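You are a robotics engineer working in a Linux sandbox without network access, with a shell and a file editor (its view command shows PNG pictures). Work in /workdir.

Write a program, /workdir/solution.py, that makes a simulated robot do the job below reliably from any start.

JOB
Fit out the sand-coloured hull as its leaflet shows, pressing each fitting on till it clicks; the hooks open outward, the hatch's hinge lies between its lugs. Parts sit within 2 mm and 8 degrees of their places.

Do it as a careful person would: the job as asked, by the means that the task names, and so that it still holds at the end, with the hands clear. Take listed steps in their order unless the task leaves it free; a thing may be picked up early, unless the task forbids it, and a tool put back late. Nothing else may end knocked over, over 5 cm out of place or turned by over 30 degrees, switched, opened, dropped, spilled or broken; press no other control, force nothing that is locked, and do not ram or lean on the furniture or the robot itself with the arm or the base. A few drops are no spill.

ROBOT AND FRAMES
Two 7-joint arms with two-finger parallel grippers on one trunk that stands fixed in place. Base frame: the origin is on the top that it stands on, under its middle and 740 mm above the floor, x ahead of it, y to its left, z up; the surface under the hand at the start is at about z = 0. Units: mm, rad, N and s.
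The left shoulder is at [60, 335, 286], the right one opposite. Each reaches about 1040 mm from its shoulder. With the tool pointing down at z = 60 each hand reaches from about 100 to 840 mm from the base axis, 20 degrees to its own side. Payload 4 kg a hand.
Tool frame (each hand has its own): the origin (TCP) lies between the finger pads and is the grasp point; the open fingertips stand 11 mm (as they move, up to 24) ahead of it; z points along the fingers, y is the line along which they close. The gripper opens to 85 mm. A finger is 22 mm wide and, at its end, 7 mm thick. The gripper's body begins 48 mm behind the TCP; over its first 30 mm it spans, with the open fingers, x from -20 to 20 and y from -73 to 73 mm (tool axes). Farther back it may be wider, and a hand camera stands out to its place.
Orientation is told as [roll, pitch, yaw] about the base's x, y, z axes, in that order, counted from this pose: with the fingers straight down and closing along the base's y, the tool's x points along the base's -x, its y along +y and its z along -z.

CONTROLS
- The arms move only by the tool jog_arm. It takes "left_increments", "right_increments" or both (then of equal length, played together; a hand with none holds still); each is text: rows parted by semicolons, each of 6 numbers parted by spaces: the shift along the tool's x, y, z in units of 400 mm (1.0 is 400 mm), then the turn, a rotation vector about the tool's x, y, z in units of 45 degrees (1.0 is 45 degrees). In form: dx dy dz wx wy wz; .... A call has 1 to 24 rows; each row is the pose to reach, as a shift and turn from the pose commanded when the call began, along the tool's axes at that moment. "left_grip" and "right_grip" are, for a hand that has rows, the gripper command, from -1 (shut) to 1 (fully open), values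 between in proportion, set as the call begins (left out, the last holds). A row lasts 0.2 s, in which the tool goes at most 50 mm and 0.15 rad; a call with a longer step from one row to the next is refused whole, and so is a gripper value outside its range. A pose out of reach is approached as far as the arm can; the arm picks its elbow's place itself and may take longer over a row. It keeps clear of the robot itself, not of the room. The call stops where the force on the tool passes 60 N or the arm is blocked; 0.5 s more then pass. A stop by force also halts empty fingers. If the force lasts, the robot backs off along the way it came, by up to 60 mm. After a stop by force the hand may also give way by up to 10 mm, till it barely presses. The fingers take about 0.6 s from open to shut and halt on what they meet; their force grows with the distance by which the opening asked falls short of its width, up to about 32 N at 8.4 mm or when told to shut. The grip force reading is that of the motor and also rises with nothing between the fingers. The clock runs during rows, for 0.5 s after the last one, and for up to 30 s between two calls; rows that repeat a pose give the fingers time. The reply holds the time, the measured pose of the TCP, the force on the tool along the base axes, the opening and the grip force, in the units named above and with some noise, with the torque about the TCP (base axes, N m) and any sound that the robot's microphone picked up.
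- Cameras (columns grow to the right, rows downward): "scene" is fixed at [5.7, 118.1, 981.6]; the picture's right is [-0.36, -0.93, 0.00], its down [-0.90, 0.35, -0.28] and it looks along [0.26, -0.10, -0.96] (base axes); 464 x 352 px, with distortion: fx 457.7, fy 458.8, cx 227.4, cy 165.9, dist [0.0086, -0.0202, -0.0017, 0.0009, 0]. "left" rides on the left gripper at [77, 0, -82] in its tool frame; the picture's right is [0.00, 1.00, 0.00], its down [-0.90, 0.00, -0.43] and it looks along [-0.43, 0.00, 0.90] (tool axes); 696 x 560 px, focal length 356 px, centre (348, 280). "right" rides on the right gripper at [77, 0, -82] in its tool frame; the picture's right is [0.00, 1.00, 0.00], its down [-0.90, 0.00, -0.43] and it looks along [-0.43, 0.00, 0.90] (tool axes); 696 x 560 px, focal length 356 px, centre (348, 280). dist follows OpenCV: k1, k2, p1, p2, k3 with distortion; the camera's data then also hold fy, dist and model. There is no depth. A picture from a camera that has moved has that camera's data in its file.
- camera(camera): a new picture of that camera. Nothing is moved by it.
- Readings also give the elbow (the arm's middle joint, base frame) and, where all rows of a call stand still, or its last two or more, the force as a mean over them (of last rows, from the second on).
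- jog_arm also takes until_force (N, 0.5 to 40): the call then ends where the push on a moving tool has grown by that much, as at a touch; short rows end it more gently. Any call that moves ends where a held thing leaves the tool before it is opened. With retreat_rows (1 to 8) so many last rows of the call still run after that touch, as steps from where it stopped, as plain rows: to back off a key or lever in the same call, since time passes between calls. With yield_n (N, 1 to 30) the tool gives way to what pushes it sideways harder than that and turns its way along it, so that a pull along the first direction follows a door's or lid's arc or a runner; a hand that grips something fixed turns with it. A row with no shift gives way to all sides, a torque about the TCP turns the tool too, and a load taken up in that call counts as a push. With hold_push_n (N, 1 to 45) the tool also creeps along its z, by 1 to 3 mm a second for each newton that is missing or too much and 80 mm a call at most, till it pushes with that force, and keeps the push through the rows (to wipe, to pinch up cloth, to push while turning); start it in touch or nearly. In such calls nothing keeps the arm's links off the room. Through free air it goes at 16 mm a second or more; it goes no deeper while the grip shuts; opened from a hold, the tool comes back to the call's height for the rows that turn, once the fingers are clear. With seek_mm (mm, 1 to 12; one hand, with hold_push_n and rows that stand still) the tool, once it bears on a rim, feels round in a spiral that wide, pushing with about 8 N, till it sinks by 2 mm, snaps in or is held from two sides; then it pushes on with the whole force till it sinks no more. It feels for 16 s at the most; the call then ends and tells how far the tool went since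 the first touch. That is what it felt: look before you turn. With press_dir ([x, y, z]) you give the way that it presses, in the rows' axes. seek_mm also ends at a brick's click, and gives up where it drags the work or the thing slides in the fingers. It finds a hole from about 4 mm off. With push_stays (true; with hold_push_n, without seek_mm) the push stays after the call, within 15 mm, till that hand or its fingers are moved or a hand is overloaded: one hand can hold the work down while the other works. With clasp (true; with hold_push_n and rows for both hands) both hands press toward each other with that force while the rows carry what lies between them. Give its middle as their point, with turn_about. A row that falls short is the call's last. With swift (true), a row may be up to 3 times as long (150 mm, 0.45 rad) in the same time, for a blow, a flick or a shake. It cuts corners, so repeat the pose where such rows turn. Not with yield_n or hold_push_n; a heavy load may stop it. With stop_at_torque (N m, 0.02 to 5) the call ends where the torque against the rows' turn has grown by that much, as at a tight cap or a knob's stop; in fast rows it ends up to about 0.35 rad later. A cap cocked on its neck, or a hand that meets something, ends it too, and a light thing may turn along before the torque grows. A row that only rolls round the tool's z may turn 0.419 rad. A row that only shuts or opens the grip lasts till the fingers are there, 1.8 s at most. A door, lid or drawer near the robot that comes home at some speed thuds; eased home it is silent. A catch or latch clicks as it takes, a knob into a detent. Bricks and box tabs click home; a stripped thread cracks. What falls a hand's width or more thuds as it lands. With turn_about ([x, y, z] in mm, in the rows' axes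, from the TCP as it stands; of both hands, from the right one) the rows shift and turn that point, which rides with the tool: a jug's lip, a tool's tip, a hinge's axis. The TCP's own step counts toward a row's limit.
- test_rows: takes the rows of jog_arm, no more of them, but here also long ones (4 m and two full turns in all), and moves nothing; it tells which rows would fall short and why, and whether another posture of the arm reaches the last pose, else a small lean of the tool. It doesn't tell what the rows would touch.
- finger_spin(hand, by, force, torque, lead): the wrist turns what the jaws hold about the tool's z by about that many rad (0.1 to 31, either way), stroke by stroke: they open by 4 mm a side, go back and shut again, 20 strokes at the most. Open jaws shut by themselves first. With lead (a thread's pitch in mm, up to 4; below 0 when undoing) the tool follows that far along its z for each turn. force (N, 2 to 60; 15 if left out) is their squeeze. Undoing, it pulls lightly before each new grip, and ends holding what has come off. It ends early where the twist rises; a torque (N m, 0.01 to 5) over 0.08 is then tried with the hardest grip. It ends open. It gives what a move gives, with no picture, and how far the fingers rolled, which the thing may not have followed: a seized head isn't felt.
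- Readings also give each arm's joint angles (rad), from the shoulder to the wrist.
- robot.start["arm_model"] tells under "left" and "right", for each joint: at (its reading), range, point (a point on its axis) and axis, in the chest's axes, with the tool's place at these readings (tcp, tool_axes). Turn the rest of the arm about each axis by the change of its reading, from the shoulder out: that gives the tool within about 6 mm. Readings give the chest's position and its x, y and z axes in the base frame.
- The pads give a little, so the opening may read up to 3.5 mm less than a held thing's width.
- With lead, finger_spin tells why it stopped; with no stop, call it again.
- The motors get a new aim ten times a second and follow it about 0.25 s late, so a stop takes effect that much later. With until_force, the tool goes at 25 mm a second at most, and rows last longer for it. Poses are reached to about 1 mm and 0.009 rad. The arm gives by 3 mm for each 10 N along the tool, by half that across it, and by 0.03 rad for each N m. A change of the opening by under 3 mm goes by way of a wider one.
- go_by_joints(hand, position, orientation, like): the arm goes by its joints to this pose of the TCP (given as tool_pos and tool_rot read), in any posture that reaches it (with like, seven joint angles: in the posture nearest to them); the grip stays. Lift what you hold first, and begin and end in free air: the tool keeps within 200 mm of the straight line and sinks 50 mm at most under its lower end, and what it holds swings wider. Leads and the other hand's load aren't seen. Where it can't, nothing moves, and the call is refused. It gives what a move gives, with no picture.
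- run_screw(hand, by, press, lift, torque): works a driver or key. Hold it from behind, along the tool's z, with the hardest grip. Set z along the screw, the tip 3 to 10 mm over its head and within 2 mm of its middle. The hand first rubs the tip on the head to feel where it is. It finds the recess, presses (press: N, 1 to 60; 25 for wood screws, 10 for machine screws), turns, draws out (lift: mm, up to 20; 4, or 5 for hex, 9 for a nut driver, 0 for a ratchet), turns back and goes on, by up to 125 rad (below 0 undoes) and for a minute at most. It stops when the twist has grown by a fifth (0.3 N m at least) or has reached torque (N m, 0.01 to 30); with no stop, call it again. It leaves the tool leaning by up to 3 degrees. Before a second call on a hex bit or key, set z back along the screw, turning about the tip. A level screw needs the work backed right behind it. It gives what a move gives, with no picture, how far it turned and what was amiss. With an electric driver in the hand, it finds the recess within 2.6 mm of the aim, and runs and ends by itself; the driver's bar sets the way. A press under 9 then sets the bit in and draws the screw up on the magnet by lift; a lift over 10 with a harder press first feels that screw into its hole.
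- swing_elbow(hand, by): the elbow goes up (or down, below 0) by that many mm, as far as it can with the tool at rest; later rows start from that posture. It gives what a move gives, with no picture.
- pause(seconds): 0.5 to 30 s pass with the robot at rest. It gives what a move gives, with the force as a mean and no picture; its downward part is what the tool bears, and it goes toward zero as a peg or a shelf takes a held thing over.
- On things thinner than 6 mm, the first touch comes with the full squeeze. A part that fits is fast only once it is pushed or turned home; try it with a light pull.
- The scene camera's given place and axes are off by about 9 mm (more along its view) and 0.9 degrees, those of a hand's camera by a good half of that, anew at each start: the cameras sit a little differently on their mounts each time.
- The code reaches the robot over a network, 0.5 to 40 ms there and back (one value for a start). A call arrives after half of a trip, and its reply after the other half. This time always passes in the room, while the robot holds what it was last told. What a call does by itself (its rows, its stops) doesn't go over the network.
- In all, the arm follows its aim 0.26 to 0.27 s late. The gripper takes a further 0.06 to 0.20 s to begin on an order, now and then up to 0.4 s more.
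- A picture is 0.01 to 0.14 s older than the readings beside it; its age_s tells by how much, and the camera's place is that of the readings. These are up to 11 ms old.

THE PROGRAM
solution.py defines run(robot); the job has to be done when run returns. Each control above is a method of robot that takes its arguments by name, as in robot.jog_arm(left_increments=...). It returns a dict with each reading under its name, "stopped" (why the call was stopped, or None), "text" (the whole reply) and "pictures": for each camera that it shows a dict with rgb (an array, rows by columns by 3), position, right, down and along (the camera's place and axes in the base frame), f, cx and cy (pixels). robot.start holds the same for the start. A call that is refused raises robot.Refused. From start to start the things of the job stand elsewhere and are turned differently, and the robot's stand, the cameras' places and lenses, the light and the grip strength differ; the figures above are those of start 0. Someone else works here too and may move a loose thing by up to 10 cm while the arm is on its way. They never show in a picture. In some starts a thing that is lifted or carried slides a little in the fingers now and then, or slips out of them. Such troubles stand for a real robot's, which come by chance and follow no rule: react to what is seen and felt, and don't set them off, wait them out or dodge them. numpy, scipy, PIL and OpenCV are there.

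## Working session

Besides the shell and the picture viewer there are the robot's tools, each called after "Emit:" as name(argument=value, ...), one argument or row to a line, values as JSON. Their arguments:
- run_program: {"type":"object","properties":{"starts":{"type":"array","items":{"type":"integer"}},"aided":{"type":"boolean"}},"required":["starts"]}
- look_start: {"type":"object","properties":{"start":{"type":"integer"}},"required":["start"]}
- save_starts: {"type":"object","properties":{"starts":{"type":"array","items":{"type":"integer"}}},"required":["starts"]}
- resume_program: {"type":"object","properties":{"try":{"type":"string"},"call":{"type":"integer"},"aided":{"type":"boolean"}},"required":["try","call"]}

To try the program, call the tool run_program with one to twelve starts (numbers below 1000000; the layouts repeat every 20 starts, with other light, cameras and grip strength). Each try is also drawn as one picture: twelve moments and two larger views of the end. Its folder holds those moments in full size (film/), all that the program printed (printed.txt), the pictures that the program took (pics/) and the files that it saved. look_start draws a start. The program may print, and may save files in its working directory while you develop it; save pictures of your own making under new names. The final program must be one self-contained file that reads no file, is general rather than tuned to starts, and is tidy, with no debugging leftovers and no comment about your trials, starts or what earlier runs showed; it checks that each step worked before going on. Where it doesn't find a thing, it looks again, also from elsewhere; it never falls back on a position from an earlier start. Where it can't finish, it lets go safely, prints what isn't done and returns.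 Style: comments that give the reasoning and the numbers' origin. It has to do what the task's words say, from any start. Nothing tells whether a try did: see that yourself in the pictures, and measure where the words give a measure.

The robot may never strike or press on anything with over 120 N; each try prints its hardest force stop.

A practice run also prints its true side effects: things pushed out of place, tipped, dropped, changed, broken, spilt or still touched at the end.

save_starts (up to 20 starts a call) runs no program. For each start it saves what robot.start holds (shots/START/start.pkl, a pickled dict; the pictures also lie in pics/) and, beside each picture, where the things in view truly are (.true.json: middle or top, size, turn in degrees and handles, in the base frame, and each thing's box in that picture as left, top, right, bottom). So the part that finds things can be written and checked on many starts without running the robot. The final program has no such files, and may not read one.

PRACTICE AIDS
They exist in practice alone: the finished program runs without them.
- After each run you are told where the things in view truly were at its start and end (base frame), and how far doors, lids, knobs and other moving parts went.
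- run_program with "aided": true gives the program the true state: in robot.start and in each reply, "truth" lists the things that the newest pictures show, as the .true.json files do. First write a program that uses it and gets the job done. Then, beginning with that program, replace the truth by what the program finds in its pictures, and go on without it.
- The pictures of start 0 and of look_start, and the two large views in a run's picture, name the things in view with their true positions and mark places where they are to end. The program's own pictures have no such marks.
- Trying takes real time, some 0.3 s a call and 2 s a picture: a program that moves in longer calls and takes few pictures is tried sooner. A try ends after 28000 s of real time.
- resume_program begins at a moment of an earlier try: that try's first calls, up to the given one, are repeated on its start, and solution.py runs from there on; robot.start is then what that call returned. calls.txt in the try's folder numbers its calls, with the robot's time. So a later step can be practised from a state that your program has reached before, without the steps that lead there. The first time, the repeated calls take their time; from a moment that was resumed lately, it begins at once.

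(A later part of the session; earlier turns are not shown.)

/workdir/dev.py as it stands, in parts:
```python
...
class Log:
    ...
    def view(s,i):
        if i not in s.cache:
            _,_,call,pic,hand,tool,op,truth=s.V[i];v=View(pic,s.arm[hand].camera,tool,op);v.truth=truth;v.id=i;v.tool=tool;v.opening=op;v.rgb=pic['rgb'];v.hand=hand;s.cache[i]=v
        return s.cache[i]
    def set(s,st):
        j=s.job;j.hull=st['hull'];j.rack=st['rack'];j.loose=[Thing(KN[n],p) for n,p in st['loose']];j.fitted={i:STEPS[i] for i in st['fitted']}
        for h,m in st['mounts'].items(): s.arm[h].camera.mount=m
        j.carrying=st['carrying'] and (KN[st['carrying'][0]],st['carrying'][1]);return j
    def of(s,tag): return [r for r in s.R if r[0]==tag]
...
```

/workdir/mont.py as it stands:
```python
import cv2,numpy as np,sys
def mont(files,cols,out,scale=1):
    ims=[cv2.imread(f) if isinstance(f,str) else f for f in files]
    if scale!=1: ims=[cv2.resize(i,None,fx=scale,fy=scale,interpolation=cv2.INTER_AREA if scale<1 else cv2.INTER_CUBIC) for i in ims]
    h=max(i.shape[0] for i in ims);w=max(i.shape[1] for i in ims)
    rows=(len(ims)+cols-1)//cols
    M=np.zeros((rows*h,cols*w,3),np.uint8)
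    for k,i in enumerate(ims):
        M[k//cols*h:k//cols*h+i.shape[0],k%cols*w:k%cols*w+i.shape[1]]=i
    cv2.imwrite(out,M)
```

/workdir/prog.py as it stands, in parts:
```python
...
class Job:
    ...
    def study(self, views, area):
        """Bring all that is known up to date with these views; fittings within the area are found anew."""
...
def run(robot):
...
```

View /workdir/v/a.png

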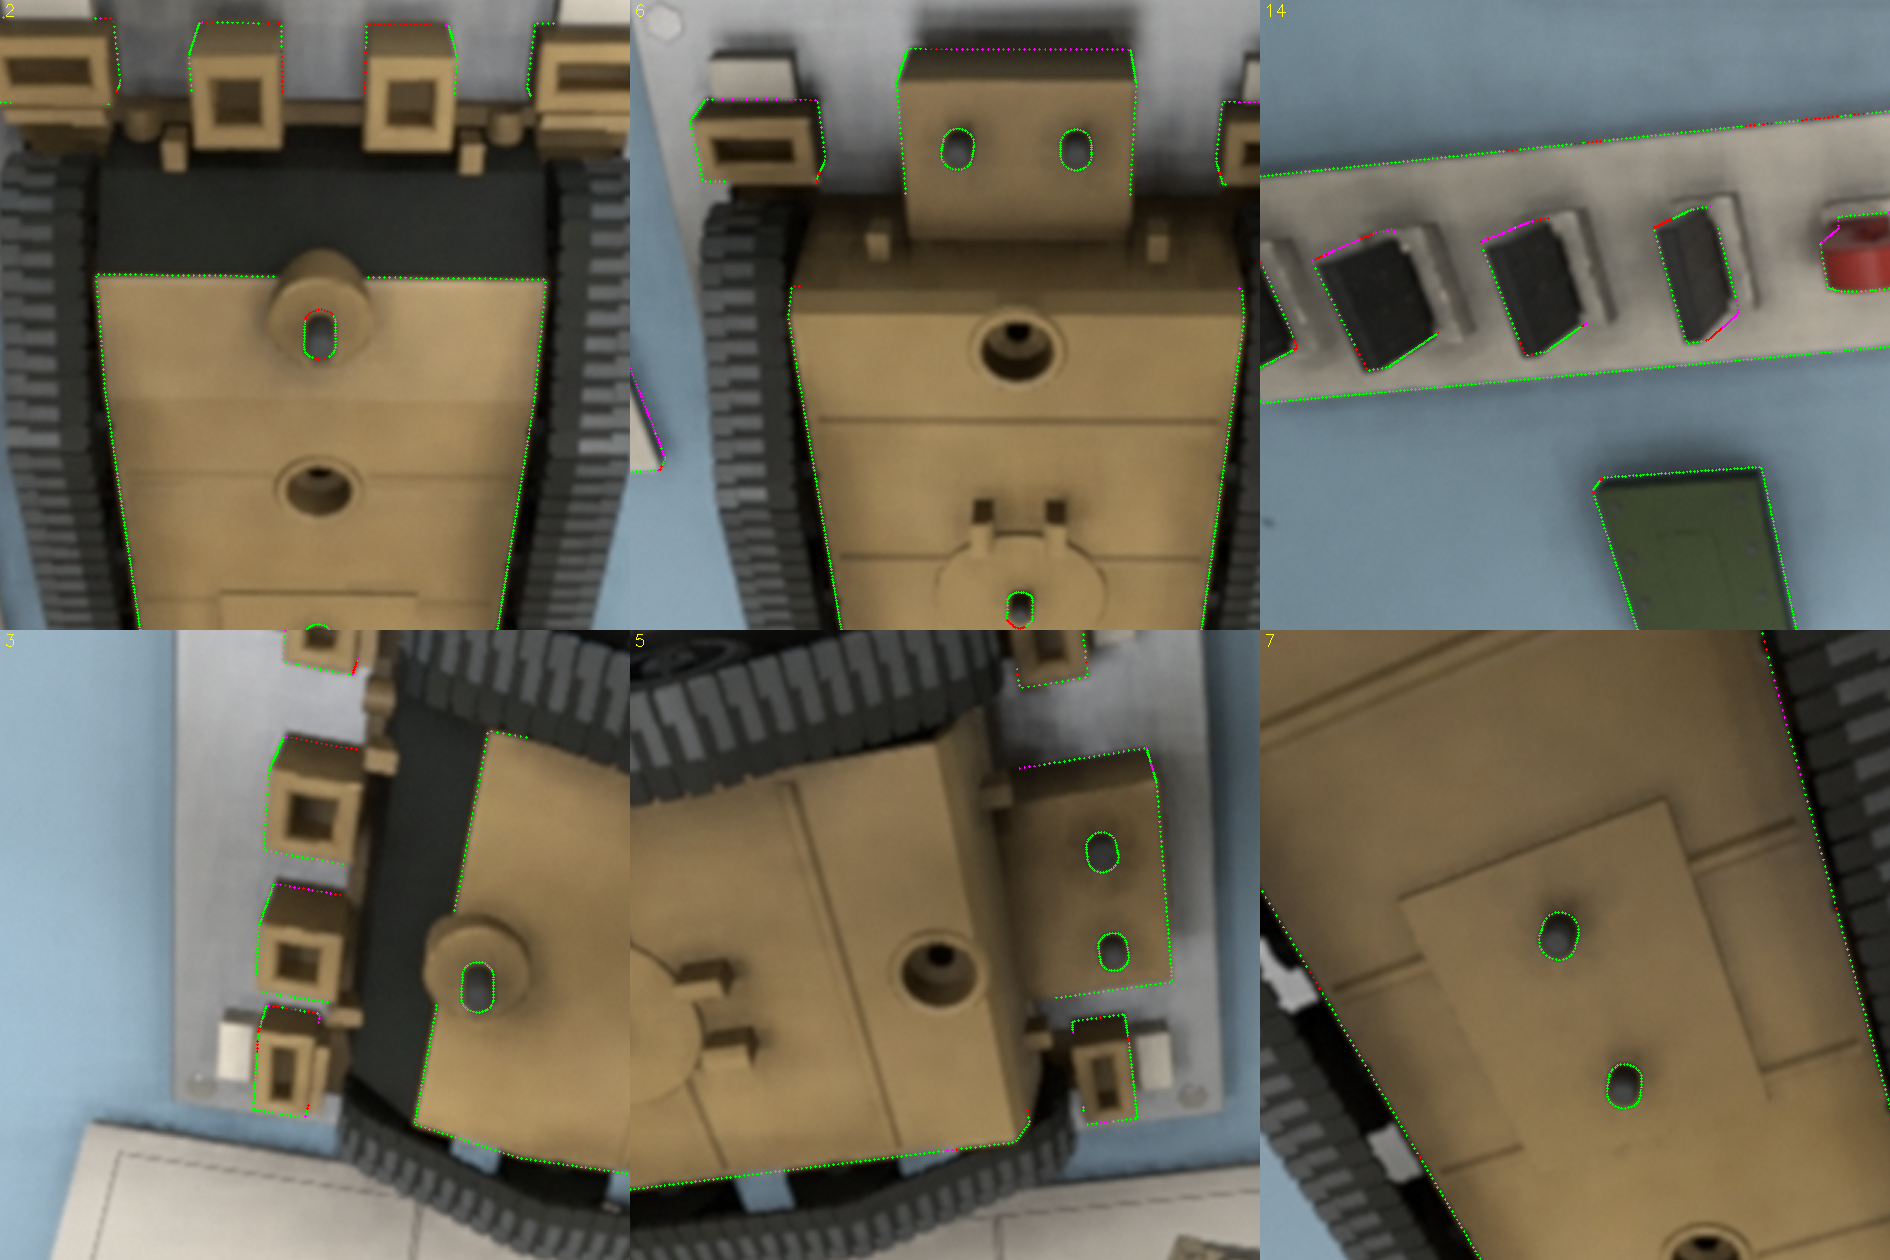

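```bash
cd /workdir && export OMP_NUM_THREADS=1 OPENBLAS_NUM_THREADS=1 && python3 - <<'E' 2>&1 | head -40
from dev import *
import cProfile,pstats
L=Log('016');j=L.set(L.of('studied')[0][2]);V=[L.view(i) for i in range(8,16)]
j.loose=[];j.rack=None
cProfile.run('j.study(V,j.bench)','/tmp/p');pstats.Stats('/tmp/p').sort_stats('cumtime').print_stats(22)
E
```

```text
Mon Dec 21 18:19:13 2026    /tmp/p

         10935212 function calls (10935196 primitive calls) in 77.761 seconds

   Ordered by: cumulative time
   List reduced from 236 to 22 due to restriction <22>

   ncalls  tottime  percall  cumtime  percall filename:lineno(function)
        1    0.000    0.000   77.761   77.761 {built-in method builtins.exec}
        1    0.002    0.002   77.760   77.760 <string>:1(<module>)
        1    0.017    0.017   77.759   77.759 /workdir/prog.py:1281(study)
       24    0.068    0.003   69.791    2.908 /workdir/prog.py:679(recognise)
      223    1.236    0.006   43.141    0.193 /workdir/prog.py:487(refine)
     4902   19.424    0.004   29.995    0.006 /workdir/prog.py:119(cast)
     3238    1.935    0.001   27.434    0.008 /workdir/prog.py:438(outline)
     3220    3.126    0.001   11.393    0.004 /workdir/prog.py:460(edge_offsets)
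       56    4.592    0.082   11.221    0.200 /workdir/prog.py:619(guesses)
      638    0.306    0.000    7.616    0.012 /workdir/prog.py:650(covered)
     4305    2.137    0.000    6.115    0.001 /workdir/prog.py:434(likeness)
5701/5685    4.975    0.001    5.084    0.001 {built-in method builtins.sum}
        1    1.418    1.418    4.600    4.600 /workdir/prog.py:577(sightings)
   556419    4.573    0.000    4.573    0.000 {method 'reduce' of 'numpy.ufunc' objects}
      221    0.129    0.001    4.503    0.020 /workdir/prog.py:666(markings)
     1024    1.351    0.001    3.833    0.004 /workdir/prog.py:550(votes)
        6    0.134    0.022    3.620    0.603 /workdir/prog.py:607(orientations)
      608    0.310    0.001    3.311    0.005 /workdir/prog.py:554(read)
     8683    0.751    0.000    3.209    0.000 /workdir/prog.py:368(sample)
```

```bash
cd /workdir; ls; cat build.sh; wc -l src/*; cat src/a_geometry.py src/b_models.py
```

```text
ba.py
build.sh
dev.py
e1.py
e2.py
e3.py
e4.py
eng.py
harness.py
hullfit.py
kin.py
lib0.py
mont.py
only_survey.py
ortho.py
pics
prog.py
runs
shots
solution.py
src
start0
t1.py
t2.py
t3.py
v
#!/bin/bash
# build.sh [harness files...]: concatenates the program (and dev harness) into solution.py
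cat src/[a-f]_*.py > prog.py
cat prog.py "$@" > solution.py
  192 src/a_geometry.py
  156 src/b_models.py
  355 src/c_vision.py
  247 src/d_arm.py
  138 src/e_plan.py
  515 src/f_job.py
 1603 total
"""Fit out the sand-coloured hull as its leaflet shows.

Everything is modelled as a few convex solids.  The same solids are matched to
the hand cameras' pictures to find poses, and are kept clear of when grasps and
paths are planned.  Each fitting goes round one loop until it is seen on its
place and was heard to click: look, pick up, measure it in the fingers, press
it on, look again.  A fitting that lies badly, was moved or fell is simply met
again by the next look.

Units are mm, rad, N and s.  A pose is a 4 x 4 matrix.
"""
import contextlib
import functools
import itertools
import re
from dataclasses import dataclass

import cv2
import numpy as np
from scipy import ndimage
from scipy.spatial import ConvexHull
from scipy.spatial.transform import Rotation

# ------------------------------------------------------------------- geometry

X, Y, Z = np.eye(3)
DEG = np.pi / 180
norm = np.linalg.norm
inverse = np.linalg.inv


def unit(v):
    return v / (norm(v, axis=-1, keepdims=True) + 1e-12)


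def ramp(value, zero, one):
    """A soft threshold: 0 at `zero`, rising to 1 at `one`."""
    return np.clip((value - zero) / (one - zero), 0, 1)


def turn(vector):
    return Rotation.from_rotvec(vector).as_matrix()


def frame(position=(0, 0, 0), axes=np.eye(3)):
    pose = np.eye(4)
    pose[:3, :3], pose[:3, 3] = axes, position
    return pose


def apply(pose, points):
    return np.asarray(points, float) @ pose[:3, :3].T + pose[:3, 3]


def nudged(pose, step):
    """The pose shifted by step[:3] and turned about its own origin by step[3:]."""
    return frame(pose[:3, 3] + step[:3], turn(step[3:]) @ pose[:3, :3])


def difference(pose, origin):
    """The step that `nudged` needs to get from `origin` to `pose`."""
    spin = Rotation.from_matrix(pose[:3, :3] @ origin[:3, :3].T).as_rotvec()
    return np.r_[pose[:3, 3] - origin[:3, 3], spin]


def aligned(a, b):
    """The smallest rotation that lays direction a on direction b."""
    return Rotation.align_vectors([b], [a])[0].as_matrix()


def grid(*axes):
    return np.stack(np.meshgrid(*axes, indexing="ij"), -1).reshape(-1, len(axes)).astype(float)


def box(x0, x1, y0, y1, z0, z1):
    return grid([x0, x1], [y0, y1], [z0, z1])


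def block(x, y, half_x, half_y, z0, z1):
    return box(x - half_x, x + half_x, y - half_y, y + half_y, z0, z1)


def filled(corners, step):
    """Points that fill the bounding box of some corners, at most `step` apart."""
    spans = zip(corners.min(0), corners.max(0))
    return grid(*[np.linspace(a, b, int(np.ceil((b - a) / step)) + 1) for a, b in spans])


def prism(x0, x1, profile):
    """A (y, z) profile drawn out along x."""
    return np.array([[x, y, z] for x in (x0, x1) for y, z in profile], float)


def turned(x, y, *rings):
    """An upright round body from (radius, height) rings."""
    a = np.arange(32) * np.pi / 16
    return np.vstack([np.c_[x + r * np.cos(a), y + r * np.sin(a), np.full(32, z)] for r, z in rings])


class Solid:
    """A convex piece of something, with its colour."""

    def __init__(self, colour, corners, planes=None):
        if planes is None:
            planes = np.unique(ConvexHull(corners).equations.round(6), axis=0)
        self.colour, self.corners, self.planes = colour, corners, planes
        self.low, self.high = corners.min(0), corners.max(0)

    def moved(self, pose):
        normals = self.planes[:, :3] @ pose[:3, :3].T
        planes = np.c_[normals, self.planes[:, 3] - normals @ pose[:3, 3]]
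        return Solid(self.colour, apply(pose, self.corners), planes)

    def distance(self, points):
        """Signed distance; beside an edge it comes out a little short, the safe side."""
        return (points @ self.planes[:, :3].T + self.planes[:, 3]).max(1)


def cast(solids, eye, rays):
    """How far each unit ray runs from the eye, and which solid it meets (-1: none)."""
    reach, met = np.full(len(rays), np.inf), np.full(len(rays), -1)
    for i, solid in enumerate(solids):
        middle = (solid.low + solid.high) / 2 - eye
        tangent = middle @ middle - ((solid.high - solid.low) ** 2).sum() / 4
        near = np.flatnonzero(rays @ middle > np.sqrt(tangent)) if tangent > 0 else np.arange(len(rays))
        if len(near):
            slope = solid.planes[:, :3] @ rays[near].T + 1e-12
            t = -(solid.planes @ np.r_[eye, 1])[:, None] / slope
            enter, leave = np.where(slope < 0, t, -np.inf).max(0), np.where(slope > 0, t, np.inf).min(0)
            hit = (enter > 0) & (enter < leave) & (enter < reach[near])
            reach[near[hit]], met[near[hit]] = enter[hit], i
    return reach, met


class Obstacles:
    """Solids to keep clear of."""

    def __init__(self, solids):
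        self.solids = solids
        self.low, self.high = np.array([s.low for s in solids]), np.array([s.high for s in solids])

    def gap(self, balls, enough=25.0):
        """The least distance of balls (x, y, z, radius) from the solids, up to `enough`."""
        centres, radii = balls[:, :3], balls[:, 3]
        low, high = (centres - radii[:, None]).min(0), (centres + radii[:, None]).max(0)
        apart = np.maximum(self.low - high, low - self.high).max(1)
        for i in np.argsort(apart):
            if apart[i] >= enough:
                break
            enough = min(enough, (self.solids[i].distance(centres) - radii).min())
        return enough


def balls(points, radius=0.0):
    return np.c_[points, np.broadcast_to(radius, len(points))]


def carried(pose, cloud):
    return np.c_[apply(pose, cloud[:, :3]), cloud[:, 3]]


class Shape:
    """Solids that make up one thing, with points 1 mm apart on their edges.

    Only the edges of `traced` are true enough to measure by; `bulk` just hides
    things and stands in the way.
    """

    def __init__(self, traced, bulk=()):
        self.solids = [Solid(colour, corners) for colour, corners in (*traced, *bulk)]
        self.corners = np.vstack([s.corners for s in self.solids])
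        self.middle = (self.corners.min(0) + self.corners.max(0)) / 2
        self.radius = norm(self.corners - self.middle, axis=1).max()
        rows = []
        for index, (_, corners) in enumerate(traced):
            hull = ConvexHull(corners)
            normals = hull.equations[:, :3]
            for i, j in itertools.product(range(len(normals)), range(3)):
                other = hull.neighbors[i, j]
                if other > i and normals[i] @ normals[other] < 0.9999:
                    a, b = corners[np.delete(hull.simplices[i], j)]
                    count = max(1, round(norm(b - a)))
                    rows += [[*(a + (b - a) * (k + 0.5) / count), *(b - a), *normals[i], *normals[other], index]
                             for k in range(count)]
        rows = np.array(rows).reshape(-1, 13)
        self.spots, self.along, self.face1, self.face2 = np.split(rows[:, :12], 4, axis=1)
        self.owner = rows[:, 12].astype(int)

    def at(self, pose):
        return [solid.moved(pose) for solid in self.solids]


# ------------------------------------------------------- the kit and its bench
# All sizes are measured on the things themselves, from close pictures.


def hull_shape():
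    """The hull on its cradle.  Origin: on the table under its middle; y runs to the box end."""
    traced = [("sand", prism(-42.69, 42.69, [(-130.7, 45.4), (-107.9, 51.5), (132.2, 51.5), (135.4, 45.7)])),
              ("sand", box(-21.74, 21.74, 130, 169.06, 12, 30.7))]  # the deck, and the box's shelf
    bulk = [("dark", box(-42, 42, -146, -128, 12, 42)), ("sand", box(-42, 42, -120, 138, 12, 41)),
            ("sand", box(-42, 42, -153, -145, 12, 20)), ("sand", turned(0, -124.62, (10, 44), (10, 52))),
            ("sand", box(-23, 23, -51, 3, 50, 52.5)), ("sand", turned(0, 57.5, (20, 50), (20, 52.5))),
            ("metal", box(-76, 76, -190, 184, 0, 8))]
    track = [(-148, 22), (-148, 34), (-135, 44), (-100, 58), (100, 58), (132, 44), (145, 34), (145, 22),
             (130, 10), (-130, 10)]
    for s in (-1, 1):
        traced += [("sand", block(16 * s, -160.05, 7.84, 7.84, 14, 32.5))]  # hook socket
        traced += [("sand", block(52 * s, y, 11.32, 6.24, 12, 23.4)) for y in (-161.6, 152.6)]  # flap sockets
        bulk += [("dark", prism(46 * s, 64 * s, track)), ("sand", box(5.2 * s, 9.5 * s, 78, 88, 51, 58)),
                 ("sand", box(44 * s, 60 * s, -155, -146, 12, 22)), ("sand", box(44 * s, 60 * s, 138, 148, 12, 20)),
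                 ("sand", box(25 * s, 38 * s, -152, -144, 20, 36)), ("sand", box(25 * s, 30 * s, 136, 143, 20, 36))]
        bulk += [("white", block(67 * s, y, 4, 15, 8, 16)) for y in (-88, 85)]  # the cradle's stops
        bulk += [("white", block(52 * s, y, 8, 4, 8, 16)) for y in (-173, 171)]
    for x, y, foot, top in ((0, -124.62, 52, 61.6), (0, -38.53, 52.75, 59.6), (0, -10.5, 52.75, 59.6),
                            (0, 57.51, 52.9, 59.65), (11, 157.57, 30.7, 37.5), (-11, 157.57, 30.7, 37.5)):
        traced += [("pin", turned(x, y, (2.9, foot), (2.9, top - 1.6), (1.75, top)))]
    return Shape(traced, bulk)


def hook_shape():
    """Peg, flange, shank and the bend in six pieces; it opens toward +x."""
    solids = [("dark", block(0, 0, 4, 4, 0, 8)), ("red", block(0, 0, 6, 6, 8, 10.3)),
              ("red", box(-6, 0, -4, 4, 10.3, 27.5))]
    for start in np.linspace(np.pi, -15 * DEG, 7)[:-1]:
        arc = [(r, start - part * 32.5 * DEG) for r in (4.5, 10.5) for part in (0, 0.5, 1)]
        solids += [("red", np.array([[4.5 + r * np.cos(a), y, 27.5 + r * np.sin(a)] for r, a in arc for y in (-4, 4)]))]
    return Shape(solids)


class Kind:
    """One kind of fitting.  Its origin is under its foot, with z up as it sits on the hull.

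    pinches: (closing direction, width, a point for each mm2 midway between the faces gripped)
    stands:  the directions that may point down when it is set on the table
    twins:   the turns about z that leave it looking the same
    marks:   dark spots that tell its sides apart: (spot, its normal, step to plain ground)
    entry:   how far above its seat it first meets the pin or socket
    """

    def __init__(self, name, colours, shape, pinches, stands, twins, entry, marks=()):
        self.name, self.colours, self.shape, self.pinches = name, colours, shape, pinches
        self.stands, self.entry, self.marks = stands, entry, marks
        self.twins = [frame(axes=turn(Z * 2 * np.pi * i / twins)) for i in range(twins)]
        self.cloud = balls(shape.spots[::3])


def patch(*bounds):
    return filled(box(*bounds), 1.0)


def across(angles, width, height):
    """Pinches across a round body."""
    return [(turn(Z * a * DEG) @ Y, width, patch(-1.5, 1.5, 0, 0, 0, height) @ turn(Z * a * DEG).T) for a in angles]


def squarely(x, y, z):
    """The three pinches of a block of this size."""
    return [(Y, y, patch(-x / 2, x / 2, 0, 0, 0, z)), (X, x, patch(0, 0, -y / 2, y / 2, 0, z)),
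            (Z, z, patch(-x / 2, x / 2, -y / 2, y / 2, z / 2, z / 2))]


def holes(*places):
    return [((x, y, 1.5), -Z, 6.5 * X) for x, y in places]


ANY_FACE = [-Z, X, -X, Y, -Y, Z]
STRAPS = [((x, y, z), normal, 4.5 * Y) for y in (-11, 11) for x, z, normal in ((11, 9, X), (-11, 9, -X), (0, 22, Z))]
PLATE = Kind("armour plate", ("green", "dark"), Shape([("green", block(0, 0, 26, 22, 0, 9))]),
             squarely(52, 44, 9), ANY_FACE, twins=2, entry=8, marks=holes((14, 0), (-14, 0)))
HATCH = Kind("hatch cover", ("green", "dark"),
             Shape([("green", turned(0, 0, (18, 0), (18, 9), (8, 11))), ("green", box(-28, -17, -5, 5, 0, 9))]),
             across((0, 25, -25, 45, -45), 36, 9) + [(Z, 11, patch(-6, 6, -6, 6, 5.5, 5.5))],
             [-Z, -X, Z], twins=1, entry=8, marks=holes((0, 0)))
WHEEL = Kind("spare wheel", ("green", "dark"),
             Shape([("green", turned(0, 0, (15, 0), (15, 12)))], [("green", turned(0, 0, (4.5, 12), (4.5, 14)))]),
             across(range(0, 180, 30), 30, 12) + [(Z, 14, patch(-3, 3, -3, 3, 7, 7))],
             ANY_FACE, twins=12, entry=10, marks=holes((0, 0)))
BOX = Kind("stowage box", ("green", "dark"), Shape([("green", block(0, 0, 11, 20, 0, 22))]),
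           squarely(22, 40, 22), ANY_FACE, twins=2, entry=8, marks=holes((0, 11), (0, -11)) + STRAPS)
HOOK = Kind("tow hook", ("red", "dark"), hook_shape(),
            [(Y, 8, np.vstack([patch(-6, 0, 0, 0, 12, 31), patch(-2, 11, 0, 0, 32, 37)])),
             (X, 21, patch(4.5, 4.5, -4, 4, 25, 30))], [-Z, -X, Y, -Y], twins=1, entry=9)
FLAP = Kind("mud flap", ("dark",),
            Shape([("dark", block(0, 0, 2.4, 11, 7.5, 37)), ("dark", block(0, 0, 2.2, 7.5, 0, 7.5))]),
            [(Y, 22, patch(-2.4, 2.4, 0, 0, 8, 37)), (X, 4.8, patch(0, 0, -11, 11, 8, 37)),
             (Z, 37, patch(-2, 2, -7, 7, 18.5, 18.5))], [-Z, X, -X], twins=2, entry=8)
KINDS = (PLATE, HATCH, WHEEL, BOX, HOOK, FLAP)

# The leaflet's steps in their order, with each seat in the hull's frame.  The
# quarter turn puts the hatch's hinge toward its lugs and the hooks' mouths outward.
STEPS = [(kind, frame(place, turn(-Z * np.pi / 2))) for kind, place in (
    (PLATE, (0, -24.52, 52)), (HATCH, (0, 57.51, 52)), (WHEEL, (0, -124.62, 52)), (BOX, (0, 157.57, 30)),
    (HOOK, (16, -160.05, 24)), (HOOK, (-16, -160.05, 24)),
    (FLAP, (52, -161.6, 16)), (FLAP, (-52, -161.6, 16)), (FLAP, (52, 152.6, 16)), (FLAP, (-52, 152.6, 16)))]

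HULL = hull_shape()
RACK = Shape([("white", block(0, 0, 24, 110, 0, 5))],
             [("white", block(0, y, 11.3, 7.8, 5, 15)) for y in range(-90, 91, 36)])

# Generous bounds, in the hull's frame, of what shares the bench and must be left
# alone: the leaflet leaning back behind the cradle, the other kit's loose wheels,
# the other kit itself, and the wall beyond the box end.
NEIGHBOURS = Shape([], [
    ("any", np.array([[x, y, z] for x, z in ((80, 0), (255, 275), (500, 275), (500, 0)) for y in (-310, 310)], float)),
    ("any", box(-176, 92, -431, -308, 0, 24)), ("any", box(130, 500, -900, -300, 0, 300)),
    ("any", box(-250, 500, -900, -450, 0, 170)), ("any", box(-900, 600, 380, 500, 0, 1500))])

# In the base frame: the table top, the trunk with its foot plate, and the arms' columns.
TABLE = Solid("table", box(-300, 1000, -900, 1000, -50, 0))
TRUNK = [Solid("any", turned(0, 0, (47, 0), (47, 1000))), Solid("any", box(0, 66, -28, 28, 70, 110))]
COLUMNS = {hand: Solid("any", turned(60, y, (58, 0), (58, 330))) for hand, y in (("left", 330), ("right", -330))}


def tip_lead(opening):
    """How far the fingertips stand ahead of the TCP; the linkage swings them forward as it shuts."""
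    return np.interp(opening, [0, 13, 30, 51, 68, 85], [24.1, 24.1, 23.6, 20.8, 16.8, 11])


def finger_solids(opening):
    """What the hand's own camera sees of it, in the tool frame."""
    half, tip = opening / 2, tip_lead(opening)
    solids = [box(-22, 22, -45, 45, -100, -47)]
    for s in (-1, 1):
        solids += [box(-11, 11, s * half, s * (half + 7), tip - 38, tip),
                   box(-8, 8, s * (half + 7), s * (half + 14), tip - 45, tip - 6),
                   np.vstack([box(-19, 19, s * half, s * (half + 32), tip - 55, tip - 39),
                              box(-19, 19, s * 8, s * (half + 36), -70, -60)])]
    return [Solid("finger", corners) for corners in solids]


# The hand as balls, in the tool frame.  One finger is given from its pad's face and tip.
FINGER = np.vstack([balls(grid(np.linspace(-11, 11, 7), [0, 7], [0, -3.5, -7, -11, -16, -22, -29, -37])),
                    balls(grid(np.linspace(-11, 11, 7), [3.5], [0])),
                    balls(grid([-7, -2.3, 2.3, 7], [13], [-6.5, -11, -16, -22, -29, -37])),
                    balls(grid([-11, 0, 11], [8, 16, 25], [-49, -60]), 8)])
PALM = np.vstack([balls(grid([0], np.linspace(-52, 52, 7), [-69, -85]), 22),  # the body
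                  balls(grid([0], [0], [-105, -135]), 46),
                  balls(grid([70, 81, 92], [-7, 7], [-91, -110]), 11),  # the camera
                  balls(grid([-43], [-12, 12], [-96, -112]), 15),
                  balls(grid([60], [-36, 0, 36], [-155]), 28)])  # the wrist's module


def hand_cloud(opening):
    finger = FINGER + [0, opening / 2, tip_lead(opening), 0]
    return np.vstack([finger, finger * [1, -1, 1, 1], PALM])
```

```bash
cd /workdir; cat src/c_vision.py
```

```text
# --------------------------------------------------------------------- vision

TABLE_TINT = np.float32([0.84, 1, 1.12])  # the table's blue beside a neutral white

# Which colours a known solid may show, so that they are no sign of a loose fitting.
SHOWS = {"green": ("green", "dark"), "dark": ("dark",), "red": ("red",), "sand": ("sand", "dark"), "pin": ("dark",),
         "white": ("white",), "metal": ("white",), "table": (), "finger": ("dark", "green"),
         "any": ("green", "dark", "red", "white", "sand")}


def contrast(colour, r, g, b):
    """A measure that falls by about one from a paint to what usually lies behind it."""
    if colour in ("green", "dark"):
        return -np.log(b + 0.05)
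    if colour == "red":
        return (r - g) / (r + g + b + 0.2) * 3
    return (r - b) * (-3 if colour == "pin" else 3)


def sample(image, pixels):
    """Interpolated values at (..., 2) pixels; zero outside the picture."""
    rows = np.float32(pixels).reshape(-1, 2)
    rows = np.vstack([rows, np.zeros((1024 - len(rows) % 1024, 2), np.float32)]).reshape(-1, 1024, 2)
    values = cv2.remap(image, rows, None, cv2.INTER_LINEAR).reshape(-1, *image.shape[2:])
    return values[:pixels.size // 2].reshape(pixels.shape[:-1] + image.shape[2:])


class Camera:
    """What is known of one hand camera: its mounting error and its white balance."""

    def __init__(self):
        self.mount, self.tint, self.calibrated = np.eye(4), TABLE_TINT, False

    def balanced(self, rgb):
        """The picture scaled so that the table has its true tint and a brightness of one."""
        pixels = rgb[::4, ::4].reshape(-1, 3) + 1
        bright = pixels[pixels[:, 1] > 0.55 * np.percentile(pixels[:, 1], 90)]
        blueness = bright[:, 2] / bright[:, 0]
        table = np.median(bright[blueness > 0.93 * np.percentile(blueness, 95)], 0)
        if table[2] > 1.15 * table[0]:  # else no table is in view, and the last tint holds
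            self.tint = table / table[1]
        return rgb * np.float32(TABLE_TINT / self.tint / table[1])


class View:
    """One picture: where it was taken from, and how well each pixel matches each colour."""

    def __init__(self, picture, camera, tool, opening):
        self.camera = camera
        self.given = frame(picture["position"], np.c_[picture["right"], picture["down"], picture["along"]])
        self.focal, self.centre = picture["f"], np.array([picture["cx"], picture["cy"]])
        self.fingers = [solid.moved(tool) for solid in finger_solids(opening)]
        self.image = cv2.GaussianBlur(camera.balanced(np.float32(picture["rgb"])), (0, 0), 0.7)
        r, g, b = cv2.split(self.image)
        light = (r + g + b) / 3
        redder, bluer = (r - g) / (light + 0.06), (b - g) / (light + 0.06)
        warm = redder - bluer
        # Thresholds lie midway between the kit's paints and the table, lit or in shade.
        red = ramp(redder, 0.35, 0.55)
        green = ramp(bluer, -0.1, -0.2) * ramp(redder, 0.02, -0.06)
        sand = ramp(warm, 0.17, 0.3) * ramp(redder, 0, 0.06) * (1 - red)
        dark = ramp(light + abs(warm), 0.66, 0.5) * (1 - np.maximum.reduce([red, green, sand]))
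        white = ramp(light, 0.6, 0.75) * ramp(abs(warm - 0.04), 0.2, 0.12)
        table = ramp(warm, -0.14, -0.2) * ramp(light, 0.45, 0.6)
        self.colour = dict(red=red, green=green, sand=sand, dark=dark, white=white, table=table)

    @property
    def pose(self):
        return self.given @ self.camera.mount

    @property
    def eye(self):
        return self.pose[:3, 3]

    def project(self, points):
        local = apply(inverse(self.pose), points)
        return local[..., :2] / np.maximum(local[..., 2:], 1) * self.focal + self.centre

    def rays(self, pixels):
        return unit(np.c_[(pixels - self.centre) / self.focal, np.ones(len(pixels))]) @ self.pose[:3, :3].T

    def shows(self, pixels, margin=3):
        size = np.array(self.image.shape[1::-1])
        return ((pixels >= margin) & (pixels < size - 1 - margin)).all(-1)

    def likeness(self, colours):
        return np.minimum(sum(self.colour[c] for c in colours), 1)


def outline(shape, pose, view, others):
    """The visible points of a thing's outline, with their pixels, outward normals and colours."""
    sight = shape.spots - apply(inverse(pose), view.eye)
    rim = np.flatnonzero((sight * shape.face1).sum(1) * (sight * shape.face2).sum(1) < 0)
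    rim = rim[view.shows(view.project(apply(pose, shape.spots[rim])), 6)]
    points = apply(pose, shape.spots[rim])
    pixels, depth = view.project(points), norm(sight[rim], axis=1)
    normals = np.cross(sight[rim], shape.along[rim])
    normals *= np.sign((normals * (shape.face1 + shape.face2)[rim]).sum(1))[:, None]
    normals = unit((normals @ pose[:3, :3].T @ view.pose[:3, :3])[:, :2])
    # An edge counts if its own colour lies just inside it, and another one behind it just outside.
    solids = shape.at(pose) + others + view.fingers
    colours = np.array([s.colour for s in solids] + ["none"])
    own = colours[shape.owner[rim]]
    probes = pixels + normals * np.array([-2, -0.4, 0.4, 2])[:, None, None]
    reach, met = (a.reshape(4, -1) for a in cast(solids, view.eye, view.rays(probes.reshape(-1, 2))))
    inside = (colours[met] == own) & (met < len(shape.solids))
    outside = (colours[met] != own) & (colours[met] != "finger") & ((reach > depth - 2) | (own == "pin"))
    keep = inside[:2].all(0) & outside[2:].all(0)
    return points[keep], pixels[keep], normals[keep], own[keep]


def edge_offsets(view, pixels, normals, colours, reach):
    """How far along each normal the picture's edge lies, in pixels; NaN where there is none."""
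    steps = np.arange(-reach - 2.5, reach + 2.6, 0.5)
    line = pixels[:, None] + normals[:, None] * steps[:, None]
    profile = sample(view.image, line)
    leaving = np.zeros((len(line), len(steps) - 8))
    for colour in set(colours):
        these = colours == colour
        level = contrast(colour, *np.moveaxis(profile[these], 2, 0))
        inside = 1 if colour == "pin" else sample(view.likeness(SHOWS[colour]), line[these, :-8])
        leaving[these] = np.minimum(level[:, :-8] - level[:, 8:], 1) * np.sqrt(inside)
    slope = norm(profile[:, 6:-2] - profile[:, 2:-6], axis=2)
    before, here, after, leaving = slope[:, :-2], slope[:, 1:-1], slope[:, 2:], leaving[:, 1:-1]
    # The steepest place of a change from the thing's colour to another, the nearer the better.
    merit = ((here >= before) & (here > after) & (leaving > 0.2)) * np.sqrt(here) * leaving
    best = (merit * np.exp(-(steps[5:-5] / reach) ** 2)).argmax(1)
    a, b, c, merit = (v[np.arange(len(best)), best] for v in (before, here, after, merit))
    return np.where(merit > 0, steps[5:-5][best] + 0.25 * (a - c) / np.minimum(a - 2 * b + c, -1e-9), np.nan)


def freedom(shift, spin, axes=np.eye(3), pivot=np.zeros(3)):
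    """A pose's likely errors as columns: mm along, and degrees about, axes through a pivot beside its origin."""
    modes = np.kron(np.eye(2), axes) * np.r_[np.broadcast_to(shift, 3), np.broadcast_to(spin, 3) * DEG]
    modes[:3, 3:] = np.cross(pivot, modes[3:, 3:].T).T
    return modes


def refine(shape, prior, modes, views, others, reaches=(6, 4, 3, 2), calibrate=None):
    """Lay a shape's outline on the pictures' edges.

    The pose may leave `prior` along the columns of `modes`; the mount of the camera
    `calibrate` is fitted with it.  Returns the pose and the share of the visible
    outline that then lies on an edge.
    """
    pose, count = prior, modes.shape[1]
    mount_modes = freedom(6, 0.6)  # as the robot's data sheet gives the mounting error
    state = np.zeros(count + 6)
    if calibrate:
        state[count:] = np.linalg.solve(mount_modes, difference(calibrate.mount, np.eye(4)))
    for reach in reaches:
        slopes, offsets = [np.zeros((0, count + 6))], [np.zeros(0)]
        for view in views:
            points, pixels, normals, colours = outline(shape, pose, view, others)
            if len(points):
                # How each edge point moves along its normal, in pixels, as the thing or the camera moves.
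                axes, sight = view.pose[:3, :3], points - view.eye
                tilt = -((pixels - view.centre) * normals).sum(1) / view.focal
                push = np.c_[normals, tilt] @ axes.T * (view.focal / (sight @ axes[:, 2]))[:, None]
                by_thing = np.c_[push, np.cross(points - pose[:3, 3], push)] @ modes
                by_mount = -np.c_[push @ axes, np.cross(sight, push) @ axes] @ mount_modes
                slopes.append(np.c_[by_thing, by_mount * (view.camera is calibrate)])
                offsets.append(edge_offsets(view, pixels, normals, colours, reach))
        slopes, offsets = np.vstack(slopes), np.concatenate(offsets)
        expected, found = len(offsets), np.isfinite(offsets)
        slopes, offsets = slopes[found], offsets[found]
        step = np.zeros(count + 6)
        for scale in (reach / 2, reach / 3, reach / 4, reach / 4):
            # Stray edges lose their weight.  Neighbours err alike, so each counts as good to a pixel only.
            weighted = slopes.T / (1 + ((offsets - slopes @ step) / scale) ** 2)
            step = np.linalg.solve(weighted @ slopes + np.eye(count + 6), weighted @ offsets - state)
        state += step
        pose = nudged(prior, modes @ state[:count])
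        if calibrate:
            calibrate.mount = nudged(np.eye(4), mount_modes @ state[count:])
    return pose, (abs(offsets - slopes @ step) < 1).sum() / (expected + 10)


class Evidence:
    """What a view shows beyond the things already known."""

    def __init__(self, view, known):
        self.view = view
        height, width = view.image.shape[:2]
        rows, columns = np.arange(1, height, 3), np.arange(1, width, 3)
        self.rays = view.rays(grid(rows, columns)[:, ::-1]).reshape(len(rows), len(columns), 3)
        self.reach = np.full((height, width), 5000, np.float32)
        self.fresh = {colour: view.colour[colour].copy() for colour in SHOWS["any"]}
        self.explain(known + view.fingers)

    def explain(self, solids):
        """Take these solids as known from now on."""
        def spread(values):  # to full size, and 3 px wider for the models' errors
            small = cv2.dilate(np.float32(values).reshape(self.rays.shape[:2]), np.ones((3, 3)))
            return cv2.resize(small, self.reach.shape[::-1], interpolation=cv2.INTER_NEAREST)

        reach, met = cast(solids, self.view.eye, self.rays.reshape(-1, 3))
        self.reach = np.minimum(self.reach, -spread(-np.minimum(reach, 5000)))
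        for colour, fresh in self.fresh.items():
            fresh *= 1 - spread(np.array([colour in SHOWS[s.colour] for s in solids] + [False])[met])

    def votes(self, colours):
        """Per pixel: +1 for these colours unexplained, -1 for other colours, 0 if it cannot be told."""
        return np.minimum(sum(self.fresh[c] for c in colours), 1) - (1 - self.view.likeness(colours))

    def read(self, image, points, slack=4):
        """An image's values at some points, zero where they are hidden."""
        pixels = self.view.project(points)
        return sample(image, pixels) * (sample(self.reach, pixels) > norm(points - self.view.eye, axis=-1) - slack)


def find_slab(evidence, colour, size, height, area):
    """The pose of a level rectangle of one colour and the share of it seen, from a plan of the area."""
    (x0, x1), (y0, y1), cell = *area, 3.0
    xs, ys = np.arange(x0, x1, cell), np.arange(y0, y1, cell)
    points = grid(xs, ys, [height])
    plan = np.clip(sum(e.read(e.votes([colour]), points) for e in evidence), -1, 1).reshape(len(xs), -1)
    offsets = np.arange(-55, 56) * cell
    best = (-np.inf,)
    for angle in np.arange(-90, 90, 3) * DEG:
        beyond = (abs(grid(offsets, offsets) @ turn(Z * angle)[:2, :2]) - np.array(size) / 2).max(1).reshape(111, 111)
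        stencil = np.float32(beyond < 0) - 0.5 * np.float32((beyond > 0) & (beyond < 8))
        score = cv2.filter2D(np.float32(plan), -1, stencil, borderType=cv2.BORDER_CONSTANT) / (beyond < 0).sum()
        i, j = np.unravel_index(score.argmax(), score.shape)
        best = max(best, (score[i, j], xs[i], ys[j], angle))
    return frame((*best[1:3], 0), turn(Z * best[3])), best[0]


def sightings(evidence, area):
    """Places over the area where the views agree on a fitting's colours, the plainest first."""
    cell = 3.0  # below the flap's thickness, so that none slips between the cells
    axes = [np.arange(*area[0], cell), np.arange(*area[1], cell), np.arange(2, 90, cell)]
    points = grid(*axes)
    yes, no, left = np.zeros(len(points)), np.zeros(len(points)), np.arange(len(points))
    for e in evidence:
        vote = e.read(e.votes(("green", "red", "dark")), points[left])
        yes[left] += vote > 0.4
        no[left] += vote < -0.6
        left = left[no[left] < 2]
    taken = (yes >= 2 + 2 * no) & (no < 2)
    density = ndimage.gaussian_filter(np.float32(taken).reshape([len(a) for a in axes]), 5 / cell, mode="constant")
    peaks = np.flatnonzero((density == ndimage.maximum_filter(density, 7)) & (density > 0.08))
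    places = []
    for peak in peaks[np.argsort(-density.ravel()[peaks])]:
        lump = points[taken]
        place = points[peak]
        for _ in range(3):  # slide to the middle of the lump
            place = lump[norm(lump - place, axis=1) < 20].mean(0)
        places.append(place)
    return places


def apart(kind, axes, others):
    """The angles between one orientation of a fitting and others, its twins counting as the same."""
    traces = [((axes @ twin[:3, :3]) * others).sum((-2, -1)) for twin in kind.twins]
    return np.arccos(np.clip((np.max(traces, 0) - 1) / 2, -1, 1))


@functools.cache
def orientations(kind):
    """Ways a fitting may lie: each face, edge or corner of a cube down, turned in steps of 15 degrees."""
    kept = np.eye(3)[None]
    for down in sorted(grid(*[[-1, 0, 1]] * 3), key=norm)[1:]:
        for yaw in np.arange(0, 360, 15) * DEG:
            axes = turn(Z * yaw) @ aligned(unit(down), -Z)
            if apart(kind, axes, kept).min() > 10 * DEG:
                kept = np.vstack([kept, axes[None]])
    return kept


def guesses(kind, place, evidence):
    """Rough poses near a place, best first, each with the area (mm2) that its silhouettes explain."""
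    shape, axes = kind.shape, orientations(kind)
    cell = (shape.radius + 1) / 16  # each silhouette is drawn on 33 x 33 cells
    shifts = grid(*[np.arange(-12, 12.1, 2)] * 3)
    play = int(21 / cell) + 1  # the longest of these shifts, in cells
    span = np.arange(-16 - play, 17 + play) * cell
    score = np.zeros((len(axes), len(shifts)), np.float32)
    for e in evidence:
        sight = place - e.view.eye
        basis = aligned(Z, unit(sight))
        patch = e.read(e.votes(kind.colours), place + grid(span, span) @ basis[:, :2].T, shape.radius)
        windows = np.lib.stride_tricks.sliding_window_view(np.float32(patch).reshape(len(span), -1), (33, 33))
        drawn = np.zeros((len(axes), 33, 33), np.uint8)
        for solid in shape.solids:
            local = (solid.corners - shape.middle) @ axes.swapaxes(1, 2) @ basis
            flat = local[..., 1::-1] / (1 + local[..., 2:] / norm(sight)) / cell + 16
            for canvas, corners in zip(drawn, np.ascontiguousarray(flat * 16, np.int32)):
                cv2.fillConvexPoly(canvas, cv2.convexHull(corners), 1, shift=4)
        overlap = np.float32(drawn).reshape(len(axes), -1) @ windows.reshape(-1, 33 * 33).T
        i, j = np.rint(shifts @ basis[:, :2] / cell).astype(int).T + play
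        score += overlap[:, i * (2 * play + 1) + j] * cell ** 2
    score *= np.where(abs(axes[:, 2]).max(1) > 0.99, 1, 0.93)[:, None]  # things mostly lie on a face
    best, poses = score.max(1), []
    while len(poses) < 6 and best.max() > max(0.7 * score.max(), 0):
        i = best.argmax()
        poses.append((best[i], frame(place + shifts[score[i].argmax()] - axes[i] @ shape.middle, axes[i])))
        best[apart(kind, axes[i], axes) < 35 * DEG] = 0
    return poses


def covered(kind, pose, view, others):
    """The pixels, one to a square millimetre, at which a fitting should be in sight."""
    middle = apply(pose, kind.shape.middle)
    span = np.arange(-kind.shape.radius, kind.shape.radius)
    points = middle + grid(span, span) @ aligned(Z, unit(middle - view.eye))[:, :2].T
    met = cast(kind.shape.at(pose) + others + view.fingers, view.eye, unit(points - view.eye))[1]
    pixels = view.project(points[(met >= 0) & (met < len(kind.shape.solids))])
    return pixels[view.shows(pixels)]


def contradicted(kind, pose, views, others):
    """Whether other colours show on a good part of where a fitting should be."""
    like = np.concatenate([sample(v.likeness(kind.colours), covered(kind, pose, v, others)) for v in views])
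    return len(like) > 60 and like.mean() < 0.7


def markings(kind, pose, views, others):
    """From -1 to 1: how plainly the holes and straps that should be in sight are there."""
    votes = []
    for view, (spot, normal, step) in itertools.product(views, kind.marks):
        points = apply(pose, [spot, spot + step, spot - step])
        facing = unit(view.eye - points[0]) @ pose[:3, :3] @ normal
        reach = cast(others + view.fingers, view.eye, unit(points - view.eye))[0]
        if facing > 0.3 and view.shows(view.project(points)).all() and (reach > norm(points - view.eye, axis=1)).all():
            mark, *ground = sample(view.image, view.project(points))[:, 1]
            votes.append(facing * (2 * ramp(mark / (min(ground) + 0.01), 0.97, 0.7) - 1))
    return sum(votes) / (len(votes) + 1)


def recognise(kinds, place, evidence, others):
    """The (kind, pose) that best explains what the views show at a place, or None."""
    near = place + grid(*[[-4, 0, 4]] * 3)
    evidence = [e for e in evidence if e.read(e.votes(("green", "red", "dark")), near).max() > 0.4]
    evidence = sorted(evidence, key=lambda e: norm(e.view.eye - place))[:4]
    views = [e.view for e in evidence]
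    if len(views) < 2:
        return None
    share = {c: np.mean([e.read(e.fresh[c], near) for e in evidence]) for c in ("green", "red", "dark")}
    rough = [(area, kind, pose) for kind in kinds
             if share[kind.colours[0]] > 0.12 * sum(share.values()) or kind is WHEEL  # its tyre may be all that shows
             for area, pose in guesses(kind, place, evidence)]
    best, found = 0, None
    for area, kind, pose in rough:
        if area > 0.7 * max(r[0] for r in rough):
            modes = freedom(4, 10, pivot=pose[:3, :3] @ kind.shape.middle)
            pose, matched = refine(kind.shape, pose, modes, views, others, (8, 6, 4, 3, 2))
            votes = np.concatenate([sample(e.votes(kind.colours), covered(kind, pose, e.view, others)) for e in evidence])
            merit = votes.sum() * (0.5 + matched) * (1 + 0.4 * markings(kind, pose, views, others))
            rests = Obstacles(others + [TABLE]).gap(carried(pose, kind.cloud)) < 5
            if merit > best and rests and matched > 0.4 and votes.sum() > 0.4 * len(votes):
                best, found = merit, (kind, pose)
    return found
```

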